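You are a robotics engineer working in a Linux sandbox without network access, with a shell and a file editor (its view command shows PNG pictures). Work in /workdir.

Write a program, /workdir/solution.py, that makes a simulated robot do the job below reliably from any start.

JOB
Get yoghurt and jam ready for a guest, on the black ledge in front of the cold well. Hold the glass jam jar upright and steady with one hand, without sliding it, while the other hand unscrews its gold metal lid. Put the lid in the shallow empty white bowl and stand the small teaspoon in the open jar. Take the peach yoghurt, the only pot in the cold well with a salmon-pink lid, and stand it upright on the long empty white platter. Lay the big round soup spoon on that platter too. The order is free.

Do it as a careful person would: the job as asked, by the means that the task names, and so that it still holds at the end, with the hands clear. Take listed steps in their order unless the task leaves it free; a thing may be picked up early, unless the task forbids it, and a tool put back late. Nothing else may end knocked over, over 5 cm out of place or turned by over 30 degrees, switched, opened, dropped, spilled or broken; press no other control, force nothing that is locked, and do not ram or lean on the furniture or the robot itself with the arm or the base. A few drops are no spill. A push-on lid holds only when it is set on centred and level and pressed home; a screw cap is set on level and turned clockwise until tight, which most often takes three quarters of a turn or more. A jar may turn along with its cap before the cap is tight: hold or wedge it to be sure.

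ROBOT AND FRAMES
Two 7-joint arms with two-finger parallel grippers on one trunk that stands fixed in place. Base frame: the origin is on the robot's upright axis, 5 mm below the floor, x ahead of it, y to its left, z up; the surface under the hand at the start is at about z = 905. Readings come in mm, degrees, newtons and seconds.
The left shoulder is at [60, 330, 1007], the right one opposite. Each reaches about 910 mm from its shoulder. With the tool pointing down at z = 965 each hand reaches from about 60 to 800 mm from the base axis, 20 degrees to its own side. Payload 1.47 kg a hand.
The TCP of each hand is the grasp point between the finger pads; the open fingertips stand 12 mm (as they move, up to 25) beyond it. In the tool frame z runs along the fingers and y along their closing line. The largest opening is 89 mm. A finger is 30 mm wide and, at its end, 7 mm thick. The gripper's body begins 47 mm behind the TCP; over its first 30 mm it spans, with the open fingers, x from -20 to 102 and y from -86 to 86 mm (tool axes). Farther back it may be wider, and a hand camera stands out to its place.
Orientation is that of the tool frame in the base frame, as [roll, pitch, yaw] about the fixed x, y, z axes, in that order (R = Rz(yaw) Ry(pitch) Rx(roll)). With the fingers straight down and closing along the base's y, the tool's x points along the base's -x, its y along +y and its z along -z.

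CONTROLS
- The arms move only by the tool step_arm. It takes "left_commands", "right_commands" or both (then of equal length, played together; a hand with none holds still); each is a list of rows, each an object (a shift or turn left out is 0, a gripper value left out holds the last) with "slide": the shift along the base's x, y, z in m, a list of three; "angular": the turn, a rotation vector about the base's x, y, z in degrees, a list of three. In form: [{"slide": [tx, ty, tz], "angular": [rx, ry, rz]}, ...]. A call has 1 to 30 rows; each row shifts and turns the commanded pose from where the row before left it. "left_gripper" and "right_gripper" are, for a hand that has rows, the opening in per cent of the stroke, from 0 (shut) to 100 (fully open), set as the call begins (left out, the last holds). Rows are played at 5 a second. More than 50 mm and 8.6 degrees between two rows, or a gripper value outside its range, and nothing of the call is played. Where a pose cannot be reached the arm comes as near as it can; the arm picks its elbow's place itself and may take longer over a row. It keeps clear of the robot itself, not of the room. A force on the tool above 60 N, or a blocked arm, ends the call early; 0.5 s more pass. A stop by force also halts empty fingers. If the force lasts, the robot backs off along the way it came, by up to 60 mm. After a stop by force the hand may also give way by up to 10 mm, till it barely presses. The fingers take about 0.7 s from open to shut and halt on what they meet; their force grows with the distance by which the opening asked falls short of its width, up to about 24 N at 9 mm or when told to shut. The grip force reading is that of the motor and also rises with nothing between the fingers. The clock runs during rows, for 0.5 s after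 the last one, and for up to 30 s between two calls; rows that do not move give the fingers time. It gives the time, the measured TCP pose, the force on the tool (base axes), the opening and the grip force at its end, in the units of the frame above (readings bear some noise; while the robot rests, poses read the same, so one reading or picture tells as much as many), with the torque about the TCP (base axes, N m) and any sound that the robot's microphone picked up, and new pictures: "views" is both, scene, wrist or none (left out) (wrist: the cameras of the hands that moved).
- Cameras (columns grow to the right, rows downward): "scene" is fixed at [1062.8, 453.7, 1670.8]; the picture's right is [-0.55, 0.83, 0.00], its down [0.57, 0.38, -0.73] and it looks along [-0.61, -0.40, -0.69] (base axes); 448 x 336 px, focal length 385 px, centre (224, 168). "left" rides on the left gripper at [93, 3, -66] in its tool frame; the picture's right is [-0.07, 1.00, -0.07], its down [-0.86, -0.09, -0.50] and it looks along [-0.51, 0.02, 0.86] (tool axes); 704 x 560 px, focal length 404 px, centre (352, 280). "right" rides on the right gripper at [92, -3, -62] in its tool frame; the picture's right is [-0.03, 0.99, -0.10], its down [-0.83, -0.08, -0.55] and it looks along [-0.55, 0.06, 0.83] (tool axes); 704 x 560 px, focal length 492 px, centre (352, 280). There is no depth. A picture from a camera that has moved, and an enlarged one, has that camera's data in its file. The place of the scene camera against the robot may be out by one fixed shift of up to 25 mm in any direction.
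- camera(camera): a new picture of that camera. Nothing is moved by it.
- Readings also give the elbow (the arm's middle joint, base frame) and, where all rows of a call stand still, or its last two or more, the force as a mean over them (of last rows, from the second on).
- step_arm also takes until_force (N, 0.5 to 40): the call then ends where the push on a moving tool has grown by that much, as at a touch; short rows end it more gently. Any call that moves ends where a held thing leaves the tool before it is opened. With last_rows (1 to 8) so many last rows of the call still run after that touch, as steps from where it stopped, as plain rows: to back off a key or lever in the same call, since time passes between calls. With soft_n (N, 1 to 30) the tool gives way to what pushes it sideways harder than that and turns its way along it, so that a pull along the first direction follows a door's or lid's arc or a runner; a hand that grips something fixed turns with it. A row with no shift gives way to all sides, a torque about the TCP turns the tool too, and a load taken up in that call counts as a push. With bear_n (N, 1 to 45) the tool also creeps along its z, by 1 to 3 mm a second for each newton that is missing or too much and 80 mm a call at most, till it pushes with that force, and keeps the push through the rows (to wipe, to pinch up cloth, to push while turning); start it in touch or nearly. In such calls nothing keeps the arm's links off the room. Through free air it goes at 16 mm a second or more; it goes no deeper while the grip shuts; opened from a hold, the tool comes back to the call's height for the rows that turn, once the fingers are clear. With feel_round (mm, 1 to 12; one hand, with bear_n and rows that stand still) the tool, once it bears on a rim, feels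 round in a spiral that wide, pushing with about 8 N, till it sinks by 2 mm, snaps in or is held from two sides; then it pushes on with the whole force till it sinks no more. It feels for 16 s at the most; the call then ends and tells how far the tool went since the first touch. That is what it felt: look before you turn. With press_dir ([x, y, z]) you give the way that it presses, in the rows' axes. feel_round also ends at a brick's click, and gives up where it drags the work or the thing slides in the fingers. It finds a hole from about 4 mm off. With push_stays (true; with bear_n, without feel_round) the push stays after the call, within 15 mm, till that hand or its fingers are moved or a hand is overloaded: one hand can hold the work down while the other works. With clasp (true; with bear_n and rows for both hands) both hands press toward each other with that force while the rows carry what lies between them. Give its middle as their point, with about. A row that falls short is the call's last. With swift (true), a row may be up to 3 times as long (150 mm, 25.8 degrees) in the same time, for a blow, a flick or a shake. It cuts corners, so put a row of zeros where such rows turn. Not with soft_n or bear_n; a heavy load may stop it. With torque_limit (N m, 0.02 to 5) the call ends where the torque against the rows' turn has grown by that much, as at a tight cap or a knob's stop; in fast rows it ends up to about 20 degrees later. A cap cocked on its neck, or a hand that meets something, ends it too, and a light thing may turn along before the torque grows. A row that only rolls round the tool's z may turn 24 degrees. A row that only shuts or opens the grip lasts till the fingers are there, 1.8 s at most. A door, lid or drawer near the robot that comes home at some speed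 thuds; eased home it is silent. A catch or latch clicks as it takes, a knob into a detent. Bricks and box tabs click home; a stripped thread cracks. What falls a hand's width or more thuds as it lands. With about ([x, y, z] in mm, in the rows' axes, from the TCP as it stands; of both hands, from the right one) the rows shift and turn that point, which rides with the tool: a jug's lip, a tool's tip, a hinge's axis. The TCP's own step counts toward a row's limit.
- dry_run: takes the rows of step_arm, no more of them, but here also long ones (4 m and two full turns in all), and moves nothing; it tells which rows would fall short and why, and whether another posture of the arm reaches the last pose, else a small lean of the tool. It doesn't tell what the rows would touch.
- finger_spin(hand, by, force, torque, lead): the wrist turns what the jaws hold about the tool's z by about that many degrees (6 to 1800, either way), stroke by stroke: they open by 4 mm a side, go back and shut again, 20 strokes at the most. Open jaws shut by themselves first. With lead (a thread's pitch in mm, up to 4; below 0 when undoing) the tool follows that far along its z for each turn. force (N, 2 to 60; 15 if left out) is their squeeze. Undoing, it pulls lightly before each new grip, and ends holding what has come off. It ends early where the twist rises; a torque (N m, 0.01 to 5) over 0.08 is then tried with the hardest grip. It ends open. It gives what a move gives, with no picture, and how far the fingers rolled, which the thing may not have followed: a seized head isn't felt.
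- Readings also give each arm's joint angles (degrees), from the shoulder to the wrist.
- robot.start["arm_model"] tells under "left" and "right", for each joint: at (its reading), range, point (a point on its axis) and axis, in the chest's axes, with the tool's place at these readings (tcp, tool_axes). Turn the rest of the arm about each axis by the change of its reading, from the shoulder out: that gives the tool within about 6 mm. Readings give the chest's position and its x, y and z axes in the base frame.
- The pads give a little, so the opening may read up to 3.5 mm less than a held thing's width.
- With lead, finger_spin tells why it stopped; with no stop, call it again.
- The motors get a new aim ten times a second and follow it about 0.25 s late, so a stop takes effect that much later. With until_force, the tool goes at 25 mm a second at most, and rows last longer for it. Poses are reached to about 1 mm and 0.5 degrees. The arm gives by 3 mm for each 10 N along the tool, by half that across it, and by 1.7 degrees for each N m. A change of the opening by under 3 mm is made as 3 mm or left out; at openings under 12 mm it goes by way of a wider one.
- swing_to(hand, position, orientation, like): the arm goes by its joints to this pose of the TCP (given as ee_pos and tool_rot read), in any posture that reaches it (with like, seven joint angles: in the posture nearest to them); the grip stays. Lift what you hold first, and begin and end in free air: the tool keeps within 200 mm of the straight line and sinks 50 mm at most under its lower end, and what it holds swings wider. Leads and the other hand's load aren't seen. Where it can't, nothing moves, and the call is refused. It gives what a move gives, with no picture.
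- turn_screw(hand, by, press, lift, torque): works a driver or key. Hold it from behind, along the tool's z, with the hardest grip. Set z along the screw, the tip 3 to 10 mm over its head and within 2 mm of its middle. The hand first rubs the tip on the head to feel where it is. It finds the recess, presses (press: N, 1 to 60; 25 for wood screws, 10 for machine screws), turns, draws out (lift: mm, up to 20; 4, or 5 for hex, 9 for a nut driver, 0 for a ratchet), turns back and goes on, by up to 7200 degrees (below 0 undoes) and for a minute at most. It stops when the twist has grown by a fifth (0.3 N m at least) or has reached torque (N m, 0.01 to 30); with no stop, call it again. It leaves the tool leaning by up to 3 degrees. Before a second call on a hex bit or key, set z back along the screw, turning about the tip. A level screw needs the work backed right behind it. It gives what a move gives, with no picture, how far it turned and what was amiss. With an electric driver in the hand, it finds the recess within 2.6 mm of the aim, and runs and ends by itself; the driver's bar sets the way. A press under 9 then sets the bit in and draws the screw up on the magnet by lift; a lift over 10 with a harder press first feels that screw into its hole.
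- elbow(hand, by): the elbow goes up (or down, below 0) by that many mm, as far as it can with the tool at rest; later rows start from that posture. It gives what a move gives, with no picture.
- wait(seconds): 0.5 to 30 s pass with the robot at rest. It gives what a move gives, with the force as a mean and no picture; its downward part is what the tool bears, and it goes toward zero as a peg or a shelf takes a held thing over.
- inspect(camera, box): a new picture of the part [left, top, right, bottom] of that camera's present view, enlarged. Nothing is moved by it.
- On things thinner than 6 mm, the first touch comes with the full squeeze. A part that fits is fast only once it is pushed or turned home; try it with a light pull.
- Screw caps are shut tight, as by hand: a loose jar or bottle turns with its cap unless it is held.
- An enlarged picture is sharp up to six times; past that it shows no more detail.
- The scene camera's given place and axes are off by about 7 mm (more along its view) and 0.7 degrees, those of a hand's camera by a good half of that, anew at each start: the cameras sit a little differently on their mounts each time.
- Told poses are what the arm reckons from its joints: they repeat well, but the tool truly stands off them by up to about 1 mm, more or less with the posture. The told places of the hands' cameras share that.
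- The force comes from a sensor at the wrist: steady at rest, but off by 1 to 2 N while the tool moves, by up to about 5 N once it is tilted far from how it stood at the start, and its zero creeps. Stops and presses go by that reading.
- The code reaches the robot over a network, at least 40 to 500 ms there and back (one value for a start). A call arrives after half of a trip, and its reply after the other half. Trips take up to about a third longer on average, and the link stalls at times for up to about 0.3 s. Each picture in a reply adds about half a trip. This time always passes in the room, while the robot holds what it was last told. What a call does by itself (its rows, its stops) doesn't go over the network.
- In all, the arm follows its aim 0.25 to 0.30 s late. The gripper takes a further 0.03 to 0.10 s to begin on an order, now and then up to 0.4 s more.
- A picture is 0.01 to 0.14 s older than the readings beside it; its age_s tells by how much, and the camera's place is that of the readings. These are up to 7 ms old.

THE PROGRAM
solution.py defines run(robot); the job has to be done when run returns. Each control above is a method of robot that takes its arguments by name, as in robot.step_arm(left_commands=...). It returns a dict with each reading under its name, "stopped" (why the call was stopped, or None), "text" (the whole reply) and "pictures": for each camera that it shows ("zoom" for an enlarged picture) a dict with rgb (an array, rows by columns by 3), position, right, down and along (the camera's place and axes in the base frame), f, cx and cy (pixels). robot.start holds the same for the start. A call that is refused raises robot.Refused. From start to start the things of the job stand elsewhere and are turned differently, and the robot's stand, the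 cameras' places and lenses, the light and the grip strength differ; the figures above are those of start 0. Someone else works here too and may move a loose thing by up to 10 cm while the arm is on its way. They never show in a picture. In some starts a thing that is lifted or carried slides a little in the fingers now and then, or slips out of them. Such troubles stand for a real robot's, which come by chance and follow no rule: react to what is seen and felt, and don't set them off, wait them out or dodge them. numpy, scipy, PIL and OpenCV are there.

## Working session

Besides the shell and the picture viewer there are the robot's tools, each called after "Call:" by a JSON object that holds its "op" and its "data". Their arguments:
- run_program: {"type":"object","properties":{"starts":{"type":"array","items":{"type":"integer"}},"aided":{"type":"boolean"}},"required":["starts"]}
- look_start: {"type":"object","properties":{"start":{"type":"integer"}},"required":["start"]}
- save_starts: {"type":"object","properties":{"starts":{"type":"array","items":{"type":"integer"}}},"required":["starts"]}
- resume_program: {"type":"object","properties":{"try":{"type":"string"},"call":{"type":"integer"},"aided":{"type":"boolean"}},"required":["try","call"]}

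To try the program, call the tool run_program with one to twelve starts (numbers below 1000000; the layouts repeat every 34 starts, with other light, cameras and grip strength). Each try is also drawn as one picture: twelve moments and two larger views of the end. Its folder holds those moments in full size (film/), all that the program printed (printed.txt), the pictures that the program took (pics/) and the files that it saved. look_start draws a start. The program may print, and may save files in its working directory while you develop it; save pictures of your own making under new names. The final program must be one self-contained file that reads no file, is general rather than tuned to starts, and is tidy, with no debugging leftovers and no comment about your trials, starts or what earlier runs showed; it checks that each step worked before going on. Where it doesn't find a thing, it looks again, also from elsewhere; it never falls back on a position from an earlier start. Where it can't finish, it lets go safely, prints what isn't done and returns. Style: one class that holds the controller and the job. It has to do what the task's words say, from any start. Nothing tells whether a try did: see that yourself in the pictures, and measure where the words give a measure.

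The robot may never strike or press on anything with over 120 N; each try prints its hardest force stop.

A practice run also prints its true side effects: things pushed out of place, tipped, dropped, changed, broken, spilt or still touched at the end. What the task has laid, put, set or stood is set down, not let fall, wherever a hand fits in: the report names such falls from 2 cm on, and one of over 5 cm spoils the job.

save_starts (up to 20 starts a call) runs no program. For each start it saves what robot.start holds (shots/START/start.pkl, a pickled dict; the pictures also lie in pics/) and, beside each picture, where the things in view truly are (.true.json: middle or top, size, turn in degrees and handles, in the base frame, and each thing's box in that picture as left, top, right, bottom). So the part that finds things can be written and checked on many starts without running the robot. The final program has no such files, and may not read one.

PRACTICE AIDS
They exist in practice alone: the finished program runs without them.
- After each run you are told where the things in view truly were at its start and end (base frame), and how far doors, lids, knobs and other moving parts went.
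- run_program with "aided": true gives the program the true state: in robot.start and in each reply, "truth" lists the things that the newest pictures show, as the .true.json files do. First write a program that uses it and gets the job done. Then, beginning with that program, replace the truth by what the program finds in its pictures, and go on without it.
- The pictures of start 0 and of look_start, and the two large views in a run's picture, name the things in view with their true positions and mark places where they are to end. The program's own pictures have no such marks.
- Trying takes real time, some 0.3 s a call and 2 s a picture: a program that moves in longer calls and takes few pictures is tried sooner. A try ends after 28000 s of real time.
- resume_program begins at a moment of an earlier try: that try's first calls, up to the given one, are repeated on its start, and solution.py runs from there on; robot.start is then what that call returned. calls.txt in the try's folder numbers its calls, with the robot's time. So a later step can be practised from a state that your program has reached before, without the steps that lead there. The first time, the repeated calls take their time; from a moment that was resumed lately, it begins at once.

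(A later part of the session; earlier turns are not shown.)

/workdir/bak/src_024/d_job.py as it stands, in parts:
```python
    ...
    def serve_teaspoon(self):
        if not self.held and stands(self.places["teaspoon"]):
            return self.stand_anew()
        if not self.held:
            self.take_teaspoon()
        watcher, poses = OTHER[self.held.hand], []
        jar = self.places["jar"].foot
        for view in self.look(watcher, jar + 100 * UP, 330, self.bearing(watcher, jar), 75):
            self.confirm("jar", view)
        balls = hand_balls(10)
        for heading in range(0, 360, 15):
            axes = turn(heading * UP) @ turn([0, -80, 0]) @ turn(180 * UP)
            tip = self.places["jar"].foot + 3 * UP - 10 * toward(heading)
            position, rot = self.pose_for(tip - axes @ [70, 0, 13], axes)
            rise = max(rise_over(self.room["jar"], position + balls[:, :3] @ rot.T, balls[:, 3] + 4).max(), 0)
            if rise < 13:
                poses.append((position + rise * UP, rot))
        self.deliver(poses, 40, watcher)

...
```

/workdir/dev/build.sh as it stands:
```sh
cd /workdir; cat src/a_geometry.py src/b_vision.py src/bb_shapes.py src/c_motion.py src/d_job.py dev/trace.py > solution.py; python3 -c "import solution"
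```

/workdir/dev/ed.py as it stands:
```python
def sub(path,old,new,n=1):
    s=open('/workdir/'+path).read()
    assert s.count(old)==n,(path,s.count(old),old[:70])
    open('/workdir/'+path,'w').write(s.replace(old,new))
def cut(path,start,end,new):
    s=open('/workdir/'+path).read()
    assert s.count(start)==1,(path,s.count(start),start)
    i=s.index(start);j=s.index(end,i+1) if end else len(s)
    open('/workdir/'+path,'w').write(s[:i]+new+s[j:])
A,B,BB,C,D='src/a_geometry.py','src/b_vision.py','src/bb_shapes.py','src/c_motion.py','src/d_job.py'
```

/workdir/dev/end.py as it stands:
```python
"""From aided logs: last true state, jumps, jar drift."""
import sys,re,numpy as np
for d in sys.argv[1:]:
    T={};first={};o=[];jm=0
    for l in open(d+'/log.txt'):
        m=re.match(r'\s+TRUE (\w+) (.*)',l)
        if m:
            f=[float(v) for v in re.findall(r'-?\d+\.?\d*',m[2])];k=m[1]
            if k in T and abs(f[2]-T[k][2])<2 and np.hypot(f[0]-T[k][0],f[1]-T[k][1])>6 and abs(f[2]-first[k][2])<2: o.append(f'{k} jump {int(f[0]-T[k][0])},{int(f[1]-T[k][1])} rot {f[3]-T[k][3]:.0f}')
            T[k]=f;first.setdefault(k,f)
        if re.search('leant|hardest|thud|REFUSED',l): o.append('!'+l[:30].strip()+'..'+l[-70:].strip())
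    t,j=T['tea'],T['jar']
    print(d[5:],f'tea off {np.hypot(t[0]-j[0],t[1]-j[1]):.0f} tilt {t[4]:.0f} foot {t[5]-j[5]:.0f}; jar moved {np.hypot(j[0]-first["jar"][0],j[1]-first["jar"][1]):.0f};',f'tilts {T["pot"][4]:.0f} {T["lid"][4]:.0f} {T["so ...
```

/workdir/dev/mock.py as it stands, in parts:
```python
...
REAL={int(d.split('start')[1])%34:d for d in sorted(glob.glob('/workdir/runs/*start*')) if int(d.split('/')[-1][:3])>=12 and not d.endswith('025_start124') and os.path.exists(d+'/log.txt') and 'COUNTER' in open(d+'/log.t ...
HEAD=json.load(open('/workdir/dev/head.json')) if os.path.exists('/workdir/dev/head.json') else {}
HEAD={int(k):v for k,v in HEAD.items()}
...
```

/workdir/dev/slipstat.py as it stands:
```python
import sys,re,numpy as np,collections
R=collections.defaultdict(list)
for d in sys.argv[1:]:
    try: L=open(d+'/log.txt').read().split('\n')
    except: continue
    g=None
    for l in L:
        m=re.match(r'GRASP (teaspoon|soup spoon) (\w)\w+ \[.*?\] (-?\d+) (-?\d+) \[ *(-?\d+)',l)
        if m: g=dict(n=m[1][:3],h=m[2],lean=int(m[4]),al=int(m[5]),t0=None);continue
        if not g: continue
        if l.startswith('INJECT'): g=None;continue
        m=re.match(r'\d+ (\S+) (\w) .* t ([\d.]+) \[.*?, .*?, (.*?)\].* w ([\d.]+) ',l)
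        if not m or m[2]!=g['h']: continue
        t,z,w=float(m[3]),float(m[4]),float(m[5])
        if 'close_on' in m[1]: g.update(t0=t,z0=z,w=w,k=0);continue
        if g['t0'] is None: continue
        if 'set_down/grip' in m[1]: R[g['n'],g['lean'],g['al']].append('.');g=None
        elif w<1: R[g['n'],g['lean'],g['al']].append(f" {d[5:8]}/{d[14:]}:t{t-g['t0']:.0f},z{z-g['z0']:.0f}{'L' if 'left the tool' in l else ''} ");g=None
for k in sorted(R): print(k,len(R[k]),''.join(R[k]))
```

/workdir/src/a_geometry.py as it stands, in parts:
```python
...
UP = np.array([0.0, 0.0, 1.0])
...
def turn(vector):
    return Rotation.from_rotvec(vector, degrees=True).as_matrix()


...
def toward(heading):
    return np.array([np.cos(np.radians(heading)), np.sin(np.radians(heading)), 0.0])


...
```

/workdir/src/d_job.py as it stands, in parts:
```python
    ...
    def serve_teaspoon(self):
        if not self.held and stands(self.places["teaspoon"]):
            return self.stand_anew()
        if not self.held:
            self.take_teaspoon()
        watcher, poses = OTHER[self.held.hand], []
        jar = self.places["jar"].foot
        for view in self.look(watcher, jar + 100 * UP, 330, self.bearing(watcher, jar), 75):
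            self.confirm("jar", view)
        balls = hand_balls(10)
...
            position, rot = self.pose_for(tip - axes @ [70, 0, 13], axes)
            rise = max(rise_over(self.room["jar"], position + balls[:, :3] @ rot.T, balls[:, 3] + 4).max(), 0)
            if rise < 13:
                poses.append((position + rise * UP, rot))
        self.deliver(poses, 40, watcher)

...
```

```bash
cd /workdir && python3 - <<'E'
import sys
sys.path.insert(0,'/workdir/dev')
from ed import *
sub(D,'''        for heading in range(0, 360, 15):
            axes = turn(heading * UP) @ turn([0, -80, 0]) @ turn(180 * UP)
            tip = self.places["jar"].foot + 3 * UP - 10 * toward(heading)
''','''        for heading in range(0, 360, 10):
            axes = turn(heading * UP) @ turn([0, -77, 0]) @ turn(180 * UP)
            tip = self.places["jar"].foot + 3 * UP - 13 * toward(heading)
''')
E
sh dev/build.sh; for s in 0 2; do V=200 python3 dev/mock.py "[8,25]" $s | grep -v '^ *$'; done; grep -A8 "CARRY teaspoon" runs/023_start110/log.txt runs/024_start110/log.txt -h | grep -v -e TRUE -e INHAND | cut -c1-170
```

```text
8 8s sou:r h88 l12 >23/3^71 J4:l-42/112 >21/3^147 pot:r h38 l10 a5 d29 >22/3^80 tea:r h-95 l12 >-15/1^243
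25 8s sou:l h-90 l-12 >23/3^71 J3:l-60/88 >23/3^147 pot:r h45 l24 a13 d29 >20/3^77 tea:r h-86 l12 >-11/3^243
8 9s sou:r h88 l12 >23/3^71 J4:l-42/111 >21/3^147 pot:r h38 l10 a5 d29 >22/3^80 tea:r h-95 l12 >-15/1^243
25 9s sou:l h-90 l-12 >23/3^71 J4:l-30/108 >22/3^147 pot:r h45 l24 a13 d29 >20/3^77 tea:r h-86 l12 >-1/9^251
CARRY teaspoon right 2 8 [ 468. -285. 1028.] 59 top 242
310 deliver/carry/move r 4  t 561.6 [316.9, -335.4, 949.3] [-180, 0, -95] F [0.3, 0.1, -0.9] w 8.8 23.9 q [-5, -44, 3, 156, 2, 68, 92]   
311 deliver/carry/move r 30  t 568.5 [430.0, -297.0, 1070.8] [180, -25, 60] F [-0.1, 0.1, -0.8] w 8.8 24.0 q [35, -38, -32, 134, 0, 64, -54]   
312 deliver/carry/move r 10  t 571.3 [465.8, -285.5, 1144.2] [-178, -80, 58] F [-0.6, 0.5, -0.5] w 8.8 23.8 q [54, -66, -57, 148, 28, 33, -82]   
--
CARRY teaspoon right 0 8 [ 468. -282. 1028.] -103 top 242
225 carry/move/move r 4  t 430.2 [317.8, -334.4, 948.2] [180, 0, -94] F [0.5, 0.5, -0.5] w 8.8 23.6 q [-3, -44, 2, 156, 1, 68, 92]   
226 carry/move/move r 13  t 433.8 [397.2, -307.4, 1103.5] [180, -37, -105] F [1.0, 0.3, -0.6] w 8.8 23.1 q [-10, -14, 31, 111, -23, 102, 123]   
INJECT teaspoon
227 carry/move/grip r 1 {'right_gripper': 25.617977528089888} t 435.0 [397.1, -307.1, 1103.3] [180, -37, -105] F [0.9, 0.1, -0.1] w 22.8 0.1 q [-10, -14, 31, 111, -23, 10
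--
CARRY teaspoon right 12 8 [ 464. -294. 1031.] -105 top 242
257 carry/move/move r 5  t 491.1 [350.1, -432.0, 958.6] [180, 0, -87] F [0.6, 0.2, -0.9] w 8.8 23.8 q [-21, -32, 2, 148, 1, 64, 67]   
258 carry/move/move r 23  t 496.6 [463.7, -292.6, 1143.2] [-179, -68, -106] F [0.6, 0.2, 0.0] w 8.8 23.7 q [-6, 20, 49, 87, -59, 136, 133]   
259 deliver/set_down/snapshot r 0 {'seconds': 0.5} t 497.9 [463.6, -292.9, 1143.3] [-180, -68, -105] F [0.6, 0.2, 0.0] w 8.8 24.0 q [-6, 20, 49, 87, -59, 136, 133]   
260 deliver/set_down/snapshot camera {'camera': 'left'} 
```

Call:
{"op": "run_program", "data": {"starts": [125,126,127,128,129,130,131,132,133,134,135,144], "aided": true}}

```text
start 125: the program ran to its end; ended at 473 s after 282 calls; force stops 0; side effects: none; picture: runs/030_start125/film.png
truly, at the start (base frame, mm): apricot jam jar middle [371.0, 214.0, 951.0], turned -120.0 degrees; lid middle [371.0, 214.0, 1000.0], turned -87.0 degrees; spare bowl top [546.0, -266.0, 906.0], turned -4.0 degrees; teaspoon middle [423.0, 43.0, 907.0], turned 118.0 degrees; jam top [371.0, 214.0, 904.0], turned -120.0 degrees; peach yoghurt pot middle [789.0, -175.0, 803.0], turned -15.0 degrees; spare platter middle [486.0, 446.0, 910.0], turned -87.0 degrees; soup spoon middle [356.0, 386.0, 909.0], turned -99.0 degrees; fridge switch middle [339.0, -18.0, 792.0], turned to 10.0 degrees (shut -10.0, open 10.0); fridge thermostat middle [336.0, -103.0, 790.0], turned to -25.0 degrees (shut -75.0, open 75.0); spare bowl middle [546.0, -266.0, 925.0], turned -4.0 degrees
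truly, at the end (base frame, mm): apricot jam jar middle [371.0, 214.0, 951.0], turned -119.0 degrees; lid middle [543.0, -266.0, 913.0], turned 155.0 degrees; spare bowl top [545.0, -265.0, 906.0], turned -4.0 degrees; teaspoon middle [371.0, 213.0, 967.0], turned 90.0 degrees; peach yoghurt pot middle [489.0, 358.0, 937.0], turned -4.0 degrees; spare platter middle [486.0, 446.0, 910.0], turned -87.0 degrees; soup spoon middle [468.0, 482.0, 913.0], turned -102.0 degrees; foil lid middle [489.0, 356.0, 970.0], its own corners [[461.0, 334.0, 970.0], [513.0, 331.0, 970.0], [516.0, 382.0, 969.0], [465.0, 385.0, 970.0]], 100% lying open; side plate middle [365.0, 917.0, 941.0], turned -92.0 degrees
truly, parts that move: fridge switch turns from -10 (shut) to 10 (open) degrees: 10 at the start, 10 to 10 on the way, 10 at the end; fridge thermostat turns from -75 (shut) to 75 (open) degrees: -25 at the start, -25 to -25 on the way, -25 at the end; kitchen scale tare button slides from 0 (shut) to 2 (open) mm: -0 at the start, -0 to -0 on the way, -0 at the end; glass cupboard drawer slides from 0 (shut) to 475 (open) mm: 0 at the start, 0 to 0 on the way, 0 at the end; cold well thermostat turns from -75 (shut) to 75 (open) degrees: -25 at the start, -25 to -25 on the way, -25 at the end; cooling switch turns from -10 (shut) to 10 (open) degrees: 10 at the start, 10 to 10 on the way, 10 at the end; canopy light switch turns from -10 (shut) to 10 (open) degrees: 10 at the start, 10 to 10 on the way, 10 at the end

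start 126: the program ran to its end; ended at 396 s after 233 calls; force stops 0; side effects: none; picture: runs/030_start126/film.png
truly, at the start (base frame, mm): apricot jam jar middle [419.0, -118.0, 952.0], turned 0.0 degrees; lid middle [419.0, -118.0, 1000.0], turned 0.0 degrees; spare bowl top [390.0, -427.0, 907.0], turned 120.0 degrees; teaspoon middle [322.0, -133.0, 908.0], turned -97.0 degrees; jam top [419.0, -118.0, 905.0], turned 0.0 degrees; peach yoghurt pot middle [728.0, -250.0, 804.0], turned -20.0 degrees; spare platter middle [506.0, 333.0, 911.0], turned 82.0 degrees; soup spoon middle [389.0, 61.0, 910.0], turned 47.0 degrees; spare bowl middle [390.0, -427.0, 926.0], turned 120.0 degrees; fridge switch middle [294.0, -55.0, 793.0], turned to 10.0 degrees (shut -10.0, open 10.0); fridge thermostat middle [284.0, -140.0, 791.0], turned to -25.0 degrees (shut -75.0, open 75.0); foil lid middle [624.0, -7.0, 828.0], its own corners [[596.0, -10.0, 830.0], [633.0, -35.0, 837.0], [653.0, -3.0, 827.0], [616.0, 20.0, 820.0]], 100% lying open; foil lid middle [645.0, 35.0, 832.0], its own corners [[621.0, 35.0, 817.0], [636.0, 18.0, 856.0], [670.0, 35.0, 847.0], [654.0, 51.0, 810.0]], 64% lying open; foil lid middle [645.0, 65.0, 826.0], its own corners [[625.0, 85.0, 820.0], [630.0, 40.0, 817.0], [665.0, 45.0, 833.0], [659.0, 89.0, 835.0]], 100% lying open; cream cheese portion middle [648.0, 28.0, 828.0], turned -45.0 degrees; foil lid middle [654.0, -5.0, 829.0], its own corners [[643.0, -20.0, 851.0], [668.0, 18.0, 845.0], [665.0, 10.0, 807.0], [641.0, -26.0, 814.0]], 21% lying open
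truly, at the end (base frame, mm): apricot jam jar middle [419.0, -119.0, 952.0], turned 0.0 degrees; lid middle [388.0, -429.0, 914.0], turned -40.0 degrees; spare bowl top [388.0, -428.0, 907.0], turned 121.0 degrees; teaspoon middle [418.0, -117.0, 968.0], turned -60.0 degrees; peach yoghurt pot middle [491.0, 242.0, 938.0], turned -5.0 degrees; spare platter middle [506.0, 333.0, 911.0], turned 82.0 degrees; soup spoon middle [494.0, 369.0, 914.0], turned 67.0 degrees; spare bowl middle [388.0, -428.0, 926.0], turned 121.0 degrees; side plate middle [455.0, 860.0, 942.0], turned -97.0 degrees; side plate middle [455.0, 860.0, 935.0], turned -102.0 degrees; side plate middle [455.0, 860.0, 929.0], turned -90.0 degrees; side plate middle [455.0, 860.0, 923.0], turned -89.0 degrees; foil lid middle [490.0, 239.0, 971.0], its own corners [[463.0, 218.0, 971.0], [514.0, 214.0, 971.0], [518.0, 265.0, 971.0], [467.0, 270.0, 971.0]], 100% lying open; side plate middle [455.0, 860.0, 917.0], turned -96.0 degrees; side plate middle [455.0, 860.0, 911.0], turned -110.0 degrees
truly, parts that move: fridge switch turns from -10 (shut) to 10 (open) degrees: 10 at the start, 10 to 10 on the way, 10 at the end; fridge thermostat turns from -75 (shut) to 75 (open) degrees: -25 at the start, -25 to -25 on the way, -25 at the end; kitchen scale tare button slides from 0 (shut) to 2 (open) mm: -0 at the start, -0 to -0 on the way, -0 at the end; glass cupboard drawer slides from 0 (shut) to 475 (open) mm: 0 at the start, 0 to 0 on the way, 0 at the end

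start 127: the program ran to its end; ended at 476 s after 239 calls; force stops 0; side effects: none; picture: runs/030_start127/film.png
truly, at the start (base frame, mm): apricot jam jar middle [488.0, -280.0, 952.0], turned -133.0 degrees; lid middle [488.0, -280.0, 1000.0], turned -133.0 degrees; spare bowl top [517.0, -450.0, 906.0], turned -157.0 degrees; teaspoon middle [371.0, -235.0, 907.0], turned 94.0 degrees; jam top [488.0, -280.0, 904.0], turned -133.0 degrees; peach yoghurt pot middle [786.0, -271.0, 803.0], turned -19.0 degrees; spare platter middle [536.0, 27.0, 911.0], turned -92.0 degrees; soup spoon middle [380.0, 179.0, 909.0], turned -90.0 degrees; spare bowl middle [517.0, -450.0, 925.0], turned -157.0 degrees; fridge thermostat middle [339.0, -172.0, 790.0], turned to -25.0 degrees (shut -75.0, open 75.0); fridge switch middle [347.0, -87.0, 793.0], turned to 10.0 degrees (shut -10.0, open 10.0)
truly, at the end (base frame, mm): apricot jam jar middle [487.0, -281.0, 952.0], turned -134.0 degrees; lid middle [519.0, -452.0, 913.0], turned -174.0 degrees; spare bowl top [518.0, -451.0, 906.0], turned -157.0 degrees; teaspoon middle [488.0, -281.0, 967.0], turned 165.0 degrees; jam top [487.0, -281.0, 904.0], turned -134.0 degrees; peach yoghurt pot middle [534.0, -67.0, 937.0], turned -5.0 degrees; spare platter middle [536.0, 27.0, 911.0], turned -92.0 degrees; soup spoon middle [523.0, 62.0, 913.0], turned -93.0 degrees; spare bowl middle [518.0, -451.0, 925.0], turned -157.0 degrees
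truly, parts that move: fridge thermostat turns from -75 (shut) to 75 (open) degrees: -25 at the start, -25 to -25 on the way, -25 at the end; fridge switch turns from -10 (shut) to 10 (open) degrees: 10 at the start, 10 to 10 on the way, 10 at the end; kitchen scale tare button slides from 0 (shut) to 2 (open) mm: -0 at the start, -0 to -0 on the way, -0 at the end

start 128: the program ran to its end; ended at 390 s after 223 calls; force stops 0; side effects: none; picture: runs/030_start128/film.png
truly, at the start (base frame, mm): apricot jam jar middle [355.0, -72.0, 959.0], turned -128.0 degrees; lid middle [355.0, -72.0, 1007.0], turned -128.0 degrees; spare bowl top [370.0, -421.0, 913.0], turned -39.0 degrees; teaspoon middle [501.0, -21.0, 914.0], turned -78.0 degrees; peach yoghurt pot middle [725.0, -264.0, 810.0], turned -20.0 degrees; spare platter middle [500.0, 301.0, 918.0], turned -94.0 degrees; soup spoon middle [324.0, 289.0, 916.0], turned 97.0 degrees; spare bowl middle [370.0, -421.0, 932.0], turned -39.0 degrees; fridge switch middle [289.0, -71.0, 800.0], turned to 10.0 degrees (shut -10.0, open 10.0); fridge thermostat middle [280.0, -156.0, 797.0], turned to -25.0 degrees (shut -75.0, open 75.0); cold well thermostat middle [294.0, 364.0, 797.0], turned to -25.0 degrees (shut -75.0, open 75.0); foil lid middle [640.0, 51.0, 833.0], its own corners [[620.0, 71.0, 826.0], [625.0, 26.0, 823.0], [660.0, 32.0, 839.0], [654.0, 75.0, 842.0]], 100% lying open; foil lid middle [640.0, 21.0, 839.0], its own corners [[616.0, 21.0, 823.0], [631.0, 4.0, 863.0], [665.0, 22.0, 854.0], [649.0, 37.0, 816.0]], 64% lying open; butter portion middle [654.0, 170.0, 827.0], turned -48.0 degrees
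truly, at the end (base frame, mm): apricot jam jar middle [355.0, -73.0, 959.0], turned -129.0 degrees; lid middle [371.0, -421.0, 920.0], turned -169.0 degrees; spare bowl top [370.0, -421.0, 913.0], turned -39.0 degrees; peach yoghurt pot middle [494.0, 209.0, 944.0], turned -19.0 degrees; spare platter middle [500.0, 301.0, 918.0], turned -94.0 degrees; soup spoon middle [486.0, 337.0, 920.0], turned 101.0 degrees; spare bowl middle [370.0, -421.0, 932.0], turned -39.0 degrees; side plate middle [445.0, 845.0, 929.0], turned -89.0 degrees; side plate middle [445.0, 845.0, 923.0], turned -95.0 degrees; side plate middle [445.0, 845.0, 917.0], turned -109.0 degrees; cold well thermostat middle [294.0, 364.0, 797.0], turned to -25.0 degrees (shut -75.0, open 75.0)
truly, parts that move: fridge switch turns from -10 (shut) to 10 (open) degrees: 10 at the start, 10 to 10 on the way, 10 at the end; fridge thermostat turns from -75 (shut) to 75 (open) degrees: -25 at the start, -25 to -25 on the way, -25 at the end; cold well thermostat turns from -75 (shut) to 75 (open) degrees: -25 at the start, -25 to -25 on the way, -25 at the end; kitchen scale tare button slides from 0 (shut) to 2 (open) mm: -0 at the start, -0 to -0 on the way, -0 at the end; glass cupboard drawer slides from 0 (shut) to 475 (open) mm: 0 at the start, 0 to 0 on the way, 0 at the end

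start 129: the program ran to its end; ended at 541 s after 300 calls; force stops 0; side effects: none; picture: runs/030_start129/film.png
truly, at the start (base frame, mm): apricot jam jar middle [513.0, 158.0, 950.0], turned 99.0 degrees; lid middle [513.0, 158.0, 998.0], turned 99.0 degrees; spare bowl top [410.0, -221.0, 905.0], turned 91.0 degrees; teaspoon middle [358.0, -12.0, 906.0], turned -44.0 degrees; jam top [513.0, 158.0, 903.0], turned 99.0 degrees; peach yoghurt pot middle [714.0, -180.0, 802.0], turned -16.0 degrees; spare platter middle [455.0, 485.0, 909.0], turned 85.0 degrees; soup spoon middle [299.0, 371.0, 908.0], turned -95.0 degrees; spare bowl middle [410.0, -221.0, 924.0], turned 91.0 degrees; fridge switch middle [268.0, -14.0, 791.0], turned to 10.0 degrees (shut -10.0, open 10.0); foil lid middle [594.0, 56.0, 826.0], its own corners [[566.0, 51.0, 828.0], [605.0, 28.0, 835.0], [623.0, 61.0, 824.0], [585.0, 82.0, 818.0]], 100% lying open; fridge thermostat middle [263.0, -99.0, 789.0], turned to -25.0 degrees (shut -75.0, open 75.0); cold well thermostat middle [246.0, 420.0, 789.0], turned to -25.0 degrees (shut -75.0, open 75.0); foil lid middle [624.0, 60.0, 827.0], its own corners [[614.0, 44.0, 849.0], [636.0, 83.0, 843.0], [634.0, 75.0, 805.0], [613.0, 38.0, 812.0]], 21% lying open; foil lid middle [613.0, 99.0, 830.0], its own corners [[588.0, 97.0, 815.0], [604.0, 81.0, 854.0], [637.0, 101.0, 845.0], [620.0, 116.0, 808.0]], 64% lying open; cream cheese portion middle [631.0, 56.0, 827.0], turned 59.0 degrees
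truly, at the end (base frame, mm): apricot jam jar middle [513.0, 159.0, 950.0], turned 99.0 degrees; lid middle [408.0, -222.0, 912.0], turned 59.0 degrees; spare bowl top [410.0, -221.0, 905.0], turned 91.0 degrees; peach yoghurt pot middle [447.0, 393.0, 936.0], turned -15.0 degrees; spare platter middle [455.0, 485.0, 909.0], turned 85.0 degrees; soup spoon middle [442.0, 520.0, 912.0], turned -113.0 degrees; foil lid middle [447.0, 391.0, 969.0], its own corners [[415.0, 375.0, 969.0], [465.0, 362.0, 969.0], [479.0, 412.0, 969.0], [429.0, 425.0, 969.0]], 100% lying open; side plate middle [368.0, 910.0, 933.0], turned -98.0 degrees; side plate middle [368.0, 910.0, 927.0], turned -86.0 degrees; side plate middle [368.0, 910.0, 921.0], turned -86.0 degrees; spare bowl middle [410.0, -221.0, 924.0], turned 91.0 degrees
truly, parts that move: fridge switch turns from -10 (shut) to 10 (open) degrees: 10 at the start, 10 to 10 on the way, 10 at the end; fridge thermostat turns from -75 (shut) to 75 (open) degrees: -25 at the start, -25 to -25 on the way, -25 at the end; cold well thermostat turns from -75 (shut) to 75 (open) degrees: -25 at the start, -25 to -25 on the way, -25 at the end; kitchen scale tare button slides from 0 (shut) to 2 (open) mm: -0 at the start, -0 to -0 on the way, -0 at the end
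the soup spoon isn't where it was
the soup spoon isn't where it was

start 130: the program ran to its end; ended at 484 s after 254 calls; force stops 0; side effects: none; picture: runs/030_start130/film.png
truly, at the start (base frame, mm): apricot jam jar middle [559.0, -69.0, 959.0], turned -163.0 degrees; lid middle [559.0, -69.0, 1008.0], turned -88.0 degrees; spare bowl top [547.0, -434.0, 914.0], turned 167.0 degrees; teaspoon middle [567.0, -232.0, 915.0], turned -42.0 degrees; jam top [559.0, -69.0, 912.0], turned -163.0 degrees; peach yoghurt pot middle [785.0, -170.0, 811.0], turned -12.0 degrees; spare platter middle [477.0, 153.0, 918.0], turned -84.0 degrees; soup spoon middle [332.0, 111.0, 917.0], turned 98.0 degrees; fridge thermostat middle [329.0, -125.0, 798.0], turned to -25.0 degrees (shut -75.0, open 75.0); fridge switch middle [326.0, -40.0, 800.0], turned to 10.0 degrees (shut -10.0, open 10.0); spare bowl middle [547.0, -434.0, 933.0], turned 167.0 degrees; foil lid middle [646.0, 56.0, 835.0], its own corners [[619.0, 49.0, 837.0], [659.0, 29.0, 844.0], [674.0, 64.0, 833.0], [635.0, 81.0, 827.0]], 100% lying open; foil lid middle [661.0, 100.0, 839.0], its own corners [[637.0, 96.0, 824.0], [654.0, 82.0, 863.0], [685.0, 104.0, 854.0], [667.0, 118.0, 817.0]], 64% lying open; foil lid middle [657.0, 130.0, 833.0], its own corners [[634.0, 147.0, 827.0], [645.0, 103.0, 824.0], [679.0, 114.0, 840.0], [667.0, 155.0, 842.0]], 100% lying open; foil lid middle [676.0, 62.0, 836.0], its own corners [[667.0, 46.0, 858.0], [686.0, 87.0, 852.0], [685.0, 78.0, 814.0], [666.0, 40.0, 821.0]], 21% lying open; foil lid middle [665.0, 92.0, 819.0], its own corners [[638.0, 83.0, 819.0], [677.0, 68.0, 836.0], [693.0, 101.0, 820.0], [654.0, 113.0, 804.0]],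 100% lying open
truly, at the end (base frame, mm): apricot jam jar middle [558.0, -69.0, 959.0], turned -163.0 degrees; lid middle [549.0, -433.0, 921.0], turned 148.0 degrees; spare bowl top [547.0, -434.0, 914.0], turned 167.0 degrees; teaspoon middle [553.0, -55.0, 980.0], turned -74.0 degrees; jam top [558.0, -69.0, 912.0], turned -163.0 degrees; peach yoghurt pot middle [486.0, 63.0, 945.0], turned 4.0 degrees; spare platter middle [477.0, 153.0, 918.0], turned -84.0 degrees; soup spoon middle [456.0, 184.0, 921.0], turned 96.0 degrees; spare bowl middle [547.0, -434.0, 933.0], turned 167.0 degrees
truly, parts that move: fridge thermostat turns from -75 (shut) to 75 (open) degrees: -25 at the start, -25 to -25 on the way, -25 at the end; fridge switch turns from -10 (shut) to 10 (open) degrees: 10 at the start, 10 to 10 on the way, 10 at the end; kitchen scale tare button slides from 0 (shut) to 2 (open) mm: -0 at the start, -0 to -0 on the way, -0 at the end; glass cupboard drawer slides from 0 (shut) to 475 (open) mm: 0 at the start, 0 to 0 on the way, 0 at the end
the teaspoon isn't where it was

start 131: the program ran to its end; ended at 695 s after 410 calls; force stops 0; side effects: none; picture: runs/030_start131/film.png
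truly, at the start (base frame, mm): apricot jam jar middle [345.0, 96.0, 960.0], turned 155.0 degrees; lid middle [345.0, 96.0, 1008.0], turned 155.0 degrees; spare bowl top [410.0, -472.0, 914.0], turned -50.0 degrees; teaspoon middle [490.0, -134.0, 915.0], turned 164.0 degrees; jam top [345.0, 96.0, 912.0], turned 155.0 degrees; peach yoghurt pot middle [739.0, -294.0, 811.0], turned -21.0 degrees; spare platter middle [537.0, 383.0, 919.0], turned 81.0 degrees; soup spoon middle [392.0, 459.0, 918.0], turned -93.0 degrees; fridge switch middle [308.0, -93.0, 801.0], turned to 10.0 degrees (shut -10.0, open 10.0); fridge thermostat middle [296.0, -178.0, 798.0], turned to -25.0 degrees (shut -75.0, open 75.0); cold well thermostat middle [320.0, 341.0, 798.0], turned to -25.0 degrees (shut -75.0, open 75.0)
truly, at the end (base frame, mm): apricot jam jar middle [346.0, 93.0, 960.0], turned 154.0 degrees; lid middle [411.0, -469.0, 921.0], turned 110.0 degrees; spare bowl top [410.0, -471.0, 914.0], turned -50.0 degrees; teaspoon middle [346.0, 94.0, 975.0], turned -80.0 degrees; jam top [346.0, 93.0, 912.0], turned 154.0 degrees; peach yoghurt pot middle [524.0, 292.0, 945.0], turned -18.0 degrees; spare platter middle [537.0, 383.0, 919.0], turned 81.0 degrees; soup spoon middle [526.0, 423.0, 922.0], turned -99.0 degrees; spare bowl middle [410.0, -471.0, 933.0], turned -50.0 degrees; side plate middle [481.0, 819.0, 949.0], turned -97.0 degrees; side plate middle [481.0, 820.0, 943.0], turned -102.0 degrees; side plate middle [481.0, 819.0, 937.0], turned -91.0 degrees; side plate middle [481.0, 820.0, 931.0], turned -90.0 degrees; foil lid middle [523.0, 290.0, 979.0], its own corners [[491.0, 275.0, 978.0], [540.0, 259.0, 979.0], [556.0, 308.0, 979.0], [507.0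, 324.0, 979.0]], 100% lying open; side plate middle [481.0, 820.0, 924.0], turned -96.0 degrees; side plate middle [481.0, 820.0, 918.0], turned -110.0 degrees
truly, parts that move: fridge switch turns from -10 (shut) to 10 (open) degrees: 10 at the start, 10 to 10 on the way, 10 at the end; fridge thermostat turns from -75 (shut) to 75 (open) degrees: -25 at the start, -25 to -25 on the way, -25 at the end; cold well thermostat turns from -75 (shut) to 75 (open) degrees: -25 at the start, -25 to -25 on the way, -25 at the end; kitchen scale tare button slides from 0 (shut) to 2 (open) mm: -0 at the start, -0 to -0 on the way, -0 at the end; glass cupboard drawer slides from 0 (shut) to 475 (open) mm: 0 at the start, 0 to 0 on the way, 0 at the end
the teaspoon isn't where it was
the teaspoon didn't get to the jar
the teaspoon slipped out of the right hand
the teaspoon didn't get to the jar
the teaspoon slipped out of the right hand
the right hand got no clean hold of the teaspoon
the teaspoon didn't get to the jar
the teaspoon slipped out of the right hand

start 132: the program ran to its end; ended at 457 s after 235 calls; force stops 0; side effects: none; picture: runs/030_start132/film.png
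truly, at the start (base frame, mm): apricot jam jar middle [539.0, 63.0, 946.0], turned 41.0 degrees; lid middle [539.0, 63.0, 994.0], turned 103.0 degrees; spare bowl top [320.0, -458.0, 900.0], turned 145.0 degrees; teaspoon middle [380.0, -204.0, 901.0], turned 157.0 degrees; jam top [539.0, 63.0, 898.0], turned 41.0 degrees; peach yoghurt pot middle [692.0, -369.0, 797.0], turned -25.0 degrees; spare platter middle [504.0, 296.0, 905.0], turned 83.0 degrees; soup spoon middle [418.0, -15.0, 904.0], turned 78.0 degrees; cold well thermostat middle [319.0, 294.0, 784.0], turned to -25.0 degrees (shut -75.0, open 75.0); spare bowl middle [320.0, -458.0, 919.0], turned 145.0 degrees; fridge thermostat middle [259.0, -222.0, 784.0], turned to -25.0 degrees (shut -75.0, open 75.0); cooling switch middle [337.0, 378.0, 787.0], turned to 10.0 degrees (shut -10.0, open 10.0); foil lid middle [609.0, -118.0, 822.0], its own corners [[581.0, -119.0, 823.0], [615.0, -147.0, 831.0], [638.0, -117.0, 820.0], [604.0, -91.0, 814.0]], 100% lying open; foil lid middle [634.0, -78.0, 826.0], its own corners [[610.0, -77.0, 811.0], [623.0, -95.0, 850.0], [658.0, -80.0, 841.0], [644.0, -63.0, 804.0]], 64% lying open; foil lid middle [639.0, -119.0, 822.0], its own corners [[627.0, -132.0, 844.0], [655.0, -97.0, 839.0], [652.0, -105.0, 800.0], [624.0, -139.0, 807.0]], 21% lying open; cream cheese portion middle [636.0, -85.0, 822.0], turned -50.0 degrees
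truly, at the end (base frame, mm): apricot jam jar middle [539.0, 63.0, 946.0], turned 41.0 degrees; lid middle [318.0, -457.0, 907.0], turned -16.0 degrees; spare bowl top [319.0, -458.0, 900.0], turned 145.0 degrees; teaspoon middle [537.0, 74.0, 966.0], turned -88.0 degrees; peach yoghurt pot middle [492.0, 203.0, 931.0], turned -10.0 degrees; spare platter middle [504.0, 296.0, 905.0], turned 83.0 degrees; soup spoon middle [493.0, 331.0, 908.0], turned 82.0 degrees; spare bowl middle [319.0, -458.0, 919.0], turned 145.0 degrees
truly, parts that move: cold well thermostat turns from -75 (shut) to 75 (open) degrees: -25 at the start, -25 to -25 on the way, -25 at the end; fridge thermostat turns from -75 (shut) to 75 (open) degrees: -25 at the start, -25 to -25 on the way, -25 at the end; cooling switch turns from -10 (shut) to 10 (open) degrees: 10 at the start, 10 to 10 on the way, 10 at the end; kitchen scale tare button slides from 0 (shut) to 2 (open) mm: -0 at the start, -0 to -0 on the way, -0 at the end

start 133: the program ran to its end; ended at 424 s after 249 calls; force stops 0; side effects: none; picture: runs/030_start133/film.png
truly, at the start (base frame, mm): apricot jam jar middle [327.0, 89.0, 955.0], turned -127.0 degrees; lid middle [327.0, 89.0, 1004.0], turned -58.0 degrees; spare bowl top [449.0, -240.0, 909.0], turned 106.0 degrees; teaspoon middle [382.0, -35.0, 910.0], turned 153.0 degrees; jam top [327.0, 89.0, 907.0], turned -127.0 degrees; peach yoghurt pot middle [717.0, -287.0, 806.0], turned -21.0 degrees; spare platter middle [480.0, 382.0, 914.0], turned -93.0 degrees; soup spoon middle [330.0, 253.0, 913.0], turned 78.0 degrees; spare bowl middle [449.0, -240.0, 928.0], turned 106.0 degrees; fridge switch middle [286.0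, -85.0, 796.0], turned to 10.0 degrees (shut -10.0, open 10.0); fridge thermostat middle [274.0, -169.0, 793.0], turned to -25.0 degrees (shut -75.0, open 75.0); foil lid middle [617.0, -42.0, 831.0], its own corners [[588.0, -45.0, 833.0], [625.0, -71.0, 840.0], [645.0, -39.0, 829.0], [609.0, -15.0, 823.0]], 100% lying open; foil lid middle [639.0, -1.0, 835.0], its own corners [[614.0, -1.0, 820.0], [629.0, -18.0, 859.0], [663.0, -1.0, 850.0], [648.0, 15.0, 813.0]], 64% lying open; foil lid middle [647.0, -41.0, 832.0], its own corners [[635.0, -55.0, 854.0], [661.0, -18.0, 848.0], [658.0, -26.0, 809.0], [633.0, -61.0, 817.0]], 21% lying open; cream cheese portion middle [641.0, -7.0, 831.0], turned -46.0 degrees; cream cheese portion middle [653.0, -45.0, 832.0], turned 54.0 degrees
truly, at the end (base frame, mm): apricot jam jar middle [327.0, 89.0, 955.0], turned -127.0 degrees; lid middle [449.0, -240.0, 916.0], turned -178.0 degrees; peach yoghurt pot middle [477.0, 290.0, 940.0], turned -21.0 degrees; spare platter middle [480.0, 382.0, 914.0], turned -93.0 degrees; soup spoon middle [467.0, 418.0, 917.0], turned 72.0 degrees; canopy light switch middle [316.0, 510.0, 796.0], turned to 10.0 degrees (shut -10.0, open 10.0); foil lid middle [476.0, 288.0, 973.0], its own corners [[444.0, 275.0, 974.0], [492.0, 257.0, 974.0], [510.0, 305.0, 974.0], [462.0, 323.0, 974.0]], 100% lying open; side plate middle [463.0, 828.0, 944.0], turned -98.0 degrees; cooling switch middle [312.0, 435.0, 796.0], turned to 10.0 degrees (shut -10.0, open 10.0); side plate middle [463.0, 828.0, 920.0], turned -97.0 degrees; side plate middle [463.0, 828.0, 913.0], turned -111.0 degrees; cold well thermostat middle [300.0, 350.0, 793.0], turned to -25.0 degrees (shut -75.0, open 75.0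); spare bowl middle [450.0, -240.0, 928.0], turned 106.0 degrees
truly, parts that move: fridge switch turns from -10 (shut) to 10 (open) degrees: 10 at the start, 10 to 10 on the way, 10 at the end; fridge thermostat turns from -75 (shut) to 75 (open) degrees: -25 at the start, -25 to -25 on the way, -25 at the end; cold well thermostat turns from -75 (shut) to 75 (open) degrees: -25 at the start, -25 to -25 on the way, -25 at the end; cooling switch turns from -10 (shut) to 10 (open) degrees: 10 at the start, 10 to 10 on the way, 10 at the end; canopy light switch turns from -10 (shut) to 10 (open) degrees: 10 at the start, 10 to 10 on the way, 10 at the end; kitchen scale tare button slides from 0 (shut) to 2 (open) mm: -0 at the start, -0 to -0 on the way, -0 at the end

start 134: the program ran to its end; ended at 478 s after 249 calls; force stops 0; side effects: none; picture: runs/030_start134/film.png
truly, at the start (base frame, mm): apricot jam jar middle [333.0, -48.0, 950.0], turned 81.0 degrees; lid middle [333.0, -48.0, 998.0], turned 81.0 degrees; spare bowl top [456.0, -418.0, 904.0], turned 50.0 degrees; teaspoon middle [502.0, -75.0, 906.0], turned -67.0 degrees; peach yoghurt pot middle [735.0, -235.0, 801.0], turned -13.0 degrees; spare platter middle [418.0, 336.0, 909.0], turned -85.0 degrees; soup spoon middle [292.0, 176.0, 908.0], turned 95.0 degrees; spare bowl middle [456.0, -418.0, 923.0], turned 50.0 degrees; fridge thermostat middle [281.0, -176.0, 789.0], turned to -25.0 degrees (shut -75.0, open 75.0)
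truly, at the end (base frame, mm): apricot jam jar middle [333.0, -48.0, 950.0], turned 81.0 degrees; lid middle [455.0, -419.0, 911.0], turned 41.0 degrees; spare bowl top [456.0, -418.0, 904.0], turned 51.0 degrees; peach yoghurt pot middle [424.0, 243.0, 935.0], turned -14.0 degrees; spare platter middle [418.0, 336.0, 909.0], turned -85.0 degrees; soup spoon middle [400.0, 369.0, 912.0], turned 112.0 degrees; spare bowl middle [456.0, -418.0, 923.0], turned 51.0 degrees; side plate middle [338.0, 837.0, 933.0], turned -95.0 degrees; side plate middle [338.0, 837.0, 927.0], turned -83.0 degrees; side plate middle [338.0, 837.0, 921.0], turned -83.0 degrees; side plate middle [338.0, 837.0, 915.0], turned -89.0 degrees; side plate middle [338.0, 837.0, 908.0], turned -103.0 degrees; foil lid middle [424.0, 241.0, 969.0], its own corners [[393.0, 225.0, 969.0], [443.0, 212.0, 969.0], [456.0, 262.0, 969.0], [406.0, 275.0, 969.0]], 100% lying open
truly, parts that move: fridge thermostat turns from -75 (shut) to 75 (open) degrees: -25 at the start, -25 to -25 on the way, -25 at the end; kitchen scale tare button slides from 0 (shut) to 2 (open) mm: -0 at the start, -0 to -0 on the way, -0 at the end; cold well thermostat turns from -75 (shut) to 75 (open) degrees: -25 at the start, -25 to -25 on the way, -25 at the end
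the soup spoon isn't where it was

start 135: the program ran to its end; ended at 653 s after 367 calls; force stops 0; side effects: none; picture: runs/030_start135/film.png
truly, at the start (base frame, mm): apricot jam jar middle [370.0, 109.0, 949.0], turned -79.0 degrees; lid middle [370.0, 109.0, 997.0], turned -79.0 degrees; spare bowl top [507.0, -100.0, 903.0], turned -51.0 degrees; teaspoon middle [496.0, 73.0, 905.0], turned 41.0 degrees; jam top [370.0, 109.0, 901.0], turned -79.0 degrees; peach yoghurt pot middle [793.0, -169.0, 800.0], turned -15.0 degrees; spare platter middle [505.0, 466.0, 908.0], turned -81.0 degrees; soup spoon middle [347.0, 412.0, 907.0], turned 104.0 degrees; spare bowl middle [507.0, -100.0, 922.0], turned -51.0 degrees; fridge switch middle [343.0, -14.0, 790.0], turned to 10.0 degrees (shut -10.0, open 10.0); fridge thermostat middle [340.0, -99.0, 788.0], turned to -25.0 degrees (shut -75.0, open 75.0); cold well thermostat middle [311.0, 420.0, 788.0], turned to -25.0 degrees (shut -75.0, open 75.0)
truly, at the end (base frame, mm): apricot jam jar middle [375.0, 111.0, 949.0], turned -79.0 degrees; teaspoon middle [373.0, 112.0, 965.0], turned 36.0 degrees; jam top [375.0, 111.0, 901.0], turned -79.0 degrees; peach yoghurt pot middle [523.0, 375.0, 934.0], turned 29.0 degrees; spare platter middle [505.0, 466.0, 908.0], turned -81.0 degrees; soup spoon middle [484.0, 497.0, 911.0], turned 99.0 degrees; foil lid middle [524.0, 373.0, 968.0], its own corners [[513.0, 340.0, 968.0], [558.0, 365.0, 968.0], [533.0, 410.0, 968.0], [488.0, 385.0, 968.0]], 100% lying open; canopy light switch middle [310.0, 581.0, 790.0], turned to 10.0 degrees (shut -10.0, open 10.0); cooling switch middle [314.0, 506.0, 790.0], turned to 10.0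 degrees (shut -10.0, open 10.0); cold well thermostat middle [311.0, 420.0, 788.0], turned to -25.0 degrees (shut -75.0, open 75.0)
truly, parts that move: fridge switch turns from -10 (shut) to 10 (open) degrees: 10 at the start, 10 to 10 on the way, 10 at the end; fridge thermostat turns from -75 (shut) to 75 (open) degrees: -25 at the start, -25 to -25 on the way, -25 at the end; cold well thermostat turns from -75 (shut) to 75 (open) degrees: -25 at the start, -25 to -25 on the way, -25 at the end; cooling switch turns from -10 (shut) to 10 (open) degrees: 10 at the start, 10 to 10 on the way, 10 at the end; canopy light switch turns from -10 (shut) to 10 (open) degrees: 10 at the start, 10 to 10 on the way, 10 at the end; kitchen scale tare button slides from 0 (shut) to 2 (open) mm: -0 at the start, -0 to -0 on the way, -0 at the end; glass cupboard drawer slides from 0 (shut) to 475 (open) mm: 0 at the start, 0 to 0 on the way, 0 at the end
the soup spoon isn't where it was
the teaspoon didn't get to the jar
the teaspoon slipped out of the left hand
the teaspoon isn't where it was
the teaspoon didn't get to the jar
the teaspoon slipped out of the left hand

start 144: the program ran to its end; ended at 431 s after 235 calls; force stops 0; side effects: none; picture: runs/030_start144/film.png
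truly, at the start (base frame, mm): apricot jam jar middle [469.0, -286.0, 951.0], turned -24.0 degrees; lid middle [469.0, -286.0, 1000.0], turned 5.0 degrees; spare bowl top [438.0, -513.0, 906.0], turned 14.0 degrees; teaspoon middle [322.0, -290.0, 907.0], turned 85.0 degrees; jam top [469.0, -286.0, 904.0], turned -24.0 degrees; peach yoghurt pot middle [715.0, -349.0, 803.0], turned -23.0 degrees; spare platter middle [476.0, 14.0, 910.0], turned -95.0 degrees; soup spoon middle [337.0, -27.0, 909.0], turned -92.0 degrees; spare bowl middle [438.0, -513.0, 925.0], turned 14.0 degrees; kitchen scale tare button middle [548.0, -641.0, 919.0], slid to -0.0 (shut 0.0, open 2.0); foil lid middle [625.0, -100.0, 827.0], its own corners [[596.0, -101.0, 829.0], [631.0, -129.0, 836.0], [653.0, -98.0, 826.0], [618.0, -73.0, 819.0]], 100% lying open; foil lid middle [648.0, -59.0, 832.0], its own corners [[624.0, -58.0, 816.0], [638.0, -76.0, 856.0], [672.0, -60.0, 847.0], [658.0, -44.0, 809.0]], 64% lying open; foil lid middle [650.0, -29.0, 825.0], its own corners [[631.0, -8.0, 819.0], [633.0, -54.0, 816.0], [668.0, -50.0, 832.0], [665.0, -7.0, 834.0]], 100% lying open; cream cheese portion middle [650.0, -66.0, 827.0], turned -48.0 degrees; foil lid middle [654.0, -99.0, 828.0], its own corners [[642.0, -114.0, 850.0], [669.0, -78.0, 844.0], [667.0, -86.0, 806.0], [640.0, -120.0, 813.0]], 21% lying open; cream cheese portion middle [661.0, -104.0, 828.0], turned 52.0 degrees
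truly, at the end (base frame, mm): apricot jam jar middle [469.0, -287.0, 951.0], turned -24.0 degrees; lid middle [439.0, -511.0, 913.0], turned -35.0 degrees; spare bowl top [438.0, -512.0, 906.0], turned 13.0 degrees; jam top [469.0, -287.0, 904.0], turned -24.0 degrees; peach yoghurt pot middle [467.0, -79.0, 937.0], turned -23.0 degrees; spare platter middle [476.0, 14.0, 910.0], turned -95.0 degrees; soup spoon middle [464.0, 50.0, 913.0], turned -95.0 degrees; spare bowl middle [438.0, -512.0, 925.0], turned 13.0 degrees; kitchen scale tare button middle [548.0, -641.0, 919.0], slid to -0.0 (shut 0.0, open 2.0)
truly, parts that move: kitchen scale tare button slides from 0 (shut) to 2 (open) mm: -0 at the start, -0 to -0 on the way, -0 at the end; glass cupboard drawer slides from 0 (shut) to 475 (open) mm: 0 at the start, 0 to 0 on the way, 0 at the end
```

```bash
cd /workdir && cp -r src bak/src_030 && python3 dev/end.py runs/030* | sed 's/ ![^!]*//g' | cut -c1-120; python3 dev/slipstat.py runs/030*; for d in 131 135; do echo == $d; sed -n '/GRASP teaspoon/,$p' runs/030_start$d/log.txt | grep -e "GRASP tea" -e "CARRY tea" -e SLIPPED -e "INHAND tea" -e close_on -e "NOTE teaspoon" -e TROUBLE | sed -e 's/ t .* w / w /' -e 's/ q \[.*//' -e 's/  */ /g' | awk '/NOTE/{n=$0;next}{if(n&&/GRASP/)print n;n="";print}' | cut -c1-90 | head -60; done
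```

```text
030_start125 tea off 2 tilt 65 foot 0; jar moved 1; tilts 1 0 0
030_start126 tea off 1 tilt 65 foot 0; jar moved 0; tilts 0 0 0!REFUSED swing_to it found no w..REFUSED swing_to it foun
030_start127 tea off 1 tilt 65 foot 0; jar moved 0; tilts 0 0 0!REFUSED swing_to it found no w..REFUSED swing_to it foun
030_start128 tea off 0 tilt 65 foot 0; jar moved 0; tilts 0 0 1
030_start129 tea off 2 tilt 66 foot -1; jar moved 0; tilts 0 0 13 soup jump 33,-67 rot 3
030_start130 tea off 15 tilt 81 foot 2; jar moved 0; tilts 1 0 1
030_start131 tea off 1 tilt 65 foot 0; jar moved 3; tilts 0 0 0 tea jump -4,83 rot 357
030_start132 tea off 11 tilt 76 foot 2; jar moved 0; tilts 1 0 0
030_start133 tea off 3 tilt 66 foot 0; jar moved 0; tilts 0 0 1
030_start134 tea off 12 tilt 77 foot 2; jar moved 0; tilts 0 0 17 soup jump 8,-63 rot 0
030_start135 tea off 2 tilt 66 foot 1; jar moved 5; tilts 0 0 0
030_start144 tea off 1 tilt 65 foot 0; jar moved 1; tilts 0 0 0
('sou', -28, -5) 1 .
('sou', -12, -7) 5 .....
('sou', 12, 7) 6 ......
('tea', -12, 48) 1 .
('tea', 12, -49) 2  030/131:t8,z22L .
('tea', 12, -48) 13 ..... 030/131:t8,z22L  030/131:t12,z49L ... 030/135:t9,z37L  030/135:t9,z54L .
('tea', 12, -47) 1 .
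== 131
GRASP teaspoon right [ 535. -146.1 934.4] -16 12 [-49. -0. 4.]
TROUBLE the teaspoon isn't where it was
NOTE teaspoon [ 489.8 -133.6 907.6] 164.4 1.001 0.94
GRASP teaspoon right [ 534.8 -146.2 935.1] -16 12 [-49. -0. 4.]
219 take_flat/close_on/grip r 1 {'right_gripper': 0.0} w 8.4 28.1
 INHAND tea [ 0.8 0.3 -1. ] tilt 0 0 w 8.4
CARRY teaspoon right 14 13 [ 344. 95. 1031.] 0 top 244
 INHAND tea [-3.2 -2. 20.7] tilt 18 0 w 0.0
TROUBLE the teaspoon didn't get to the jar
SLIPPED teaspoon [ 489. -134. 930.]
NOTE teaspoon [ 491.3 -131.7 908.4] 163.7 0.998 0.89
GRASP teaspoon right [ 536. -144.9 935.9] -16 12 [-48. 0. 4.]
248 take_flat/close_on/grip r 1 {'right_gripper': 0.0} w 3.1 25.3
CARRY teaspoon right 21 9 [ 347. 92. 1031.] 128 top 244
 INHAND tea [ 5.7 23.2 24.4] tilt 2 0 w 0.0
TROUBLE the teaspoon didn't get to the jar
SLIPPED teaspoon [ 491. -132. 931.]
NOTE teaspoon [ 494.7 -156.9 908. ] 182.6 0.999 0.93
GRASP teaspoon right [ 541.3 -154.8 935.5] 3 12 [-48. 0. 4.]
277 take_flat/close_on/grip r 1 {'right_gripper': 0.0} w 0.0 22.9
TROUBLE the right hand got no clean hold of the teaspoon
NOTE teaspoon [490.6 -74. 908.9] 179.7 0.997 0.87
GRASP teaspoon right [537.1 -74.3 936.4] 0 12 [-48. -0. 4.]
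301 take_flat/close_on/grip r 1 {'right_gripper': 0.0} w 3.1 24.6
CARRY teaspoon right 85 3 [ 346. 92. 1031.] 97 top 244
 INHAND tea [ 1. -0.3 -4. ] tilt 86 0 w 3.1
 INHAND tea [ -5.4 -18.6 44.9] tilt 18 6 w 0.0
TROUBLE the teaspoon didn't get to the jar
SLIPPED teaspoon [429. -18. 953.]
NOTE teaspoon [408.7 -12.6 908. ] 259.3 1.0 0.93
GRASP teaspoon right [417.4 33.3 935.6] 79 12 [-49. -0. 4.]
354 take_flat/close_on/grip r 1 {'right_gripper': 0.0} w 3.1 25.3
CARRY teaspoon right 15 11 [ 346. 92. 1031.] 102 top 245
 INHAND tea [ 1. -0.1 -4.2] tilt 91 0 w 3.1
 INHAND tea [ 1.3 0.6 -4.1] tilt 97 77 w 3.1
 INHAND tea [ 1.2 0.6 -4.6] tilt 97 77 w 3.1
 INHAND tea [ 1. -0.1 -4.9] tilt 97 77 w 3.1
 INHAND tea [ 1.5 0.7 -4.5] tilt 97 77 w 3.1
 INHAND tea [-5.6 0.9 -9.7] tilt 65 77 w 42.7
== 135
GRASP teaspoon left [461.6 42.7 923.4] -139 12 [-48. -0. 4.]
223 take_flat/close_on/grip l 1 {'left_gripper': 0.0} w 8.4 28.3
 INHAND tea [ 1.7 0.6 -1.8] tilt 0 0 w 8.4
CARRY teaspoon left 19 7 [ 372. 111. 1020.] -134 top 244
 INHAND tea [ 8.5 1. 37.4] tilt 0 0 w 0.0
TROUBLE the teaspoon didn't get to the jar
SLIPPED teaspoon [497. 74. 933.]
NOTE teaspoon [484.7 64.1 896.6] 40.7 0.993 0.93
GRASP teaspoon left [449.5 33.8 924.1] -139 12 [-48. 0. 4.]
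TROUBLE the teaspoon isn't where it was
NOTE teaspoon [484.8 64.4 897.1] 40.7 0.989 0.93
GRASP teaspoon left [447.1 37.3 924.7] -139 12 [-48. -4. 4.]
278 take_flat/close_on/grip l 1 {'left_gripper': 0.0} w 8.4 27.8
 INHAND tea [ 0.8 -1.1 -0.6] tilt 1 0 w 8.4
CARRY teaspoon left 52 3 [ 372. 111. 1020.] -143 top 243
 INHAND tea [ 0.6 -4. 54.5] tilt 13 0 w 0.0
TROUBLE the teaspoon didn't get to the jar
SLIPPED teaspoon [482. 67. 951.]
NOTE teaspoon [476.7 56.2 896.6] 35.0 0.988 0.87
GRASP teaspoon left [436.5 33. 924.1] -145 12 [-48. -4. 4.]
310 take_flat/close_on/grip l 1 {'left_gripper': 0.0} w 3.2 25.2
CARRY teaspoon left 35 5 [ 373. 112. 1019.] -129 top 243
 INHAND tea [ 1.2 -0.3 -5.5] tilt 84 0 w 3.2
 INHAND tea [ 1.1 -0.9 -4.7] tilt 95 77 w 3.2
 INHAND tea [ 1.2 -0.7 -5.8] tilt 95 77 w 3.2
 INHAND tea [ 0.8 -0.5 -5.4] tilt 95 77 w 3.2
 INHAND tea [ 1.1 -0.5 -5.5] tilt 95 77 w 3.2
 INHAND tea [ -6.8 -0. -10.8] tilt 66 77 w 42.8
```

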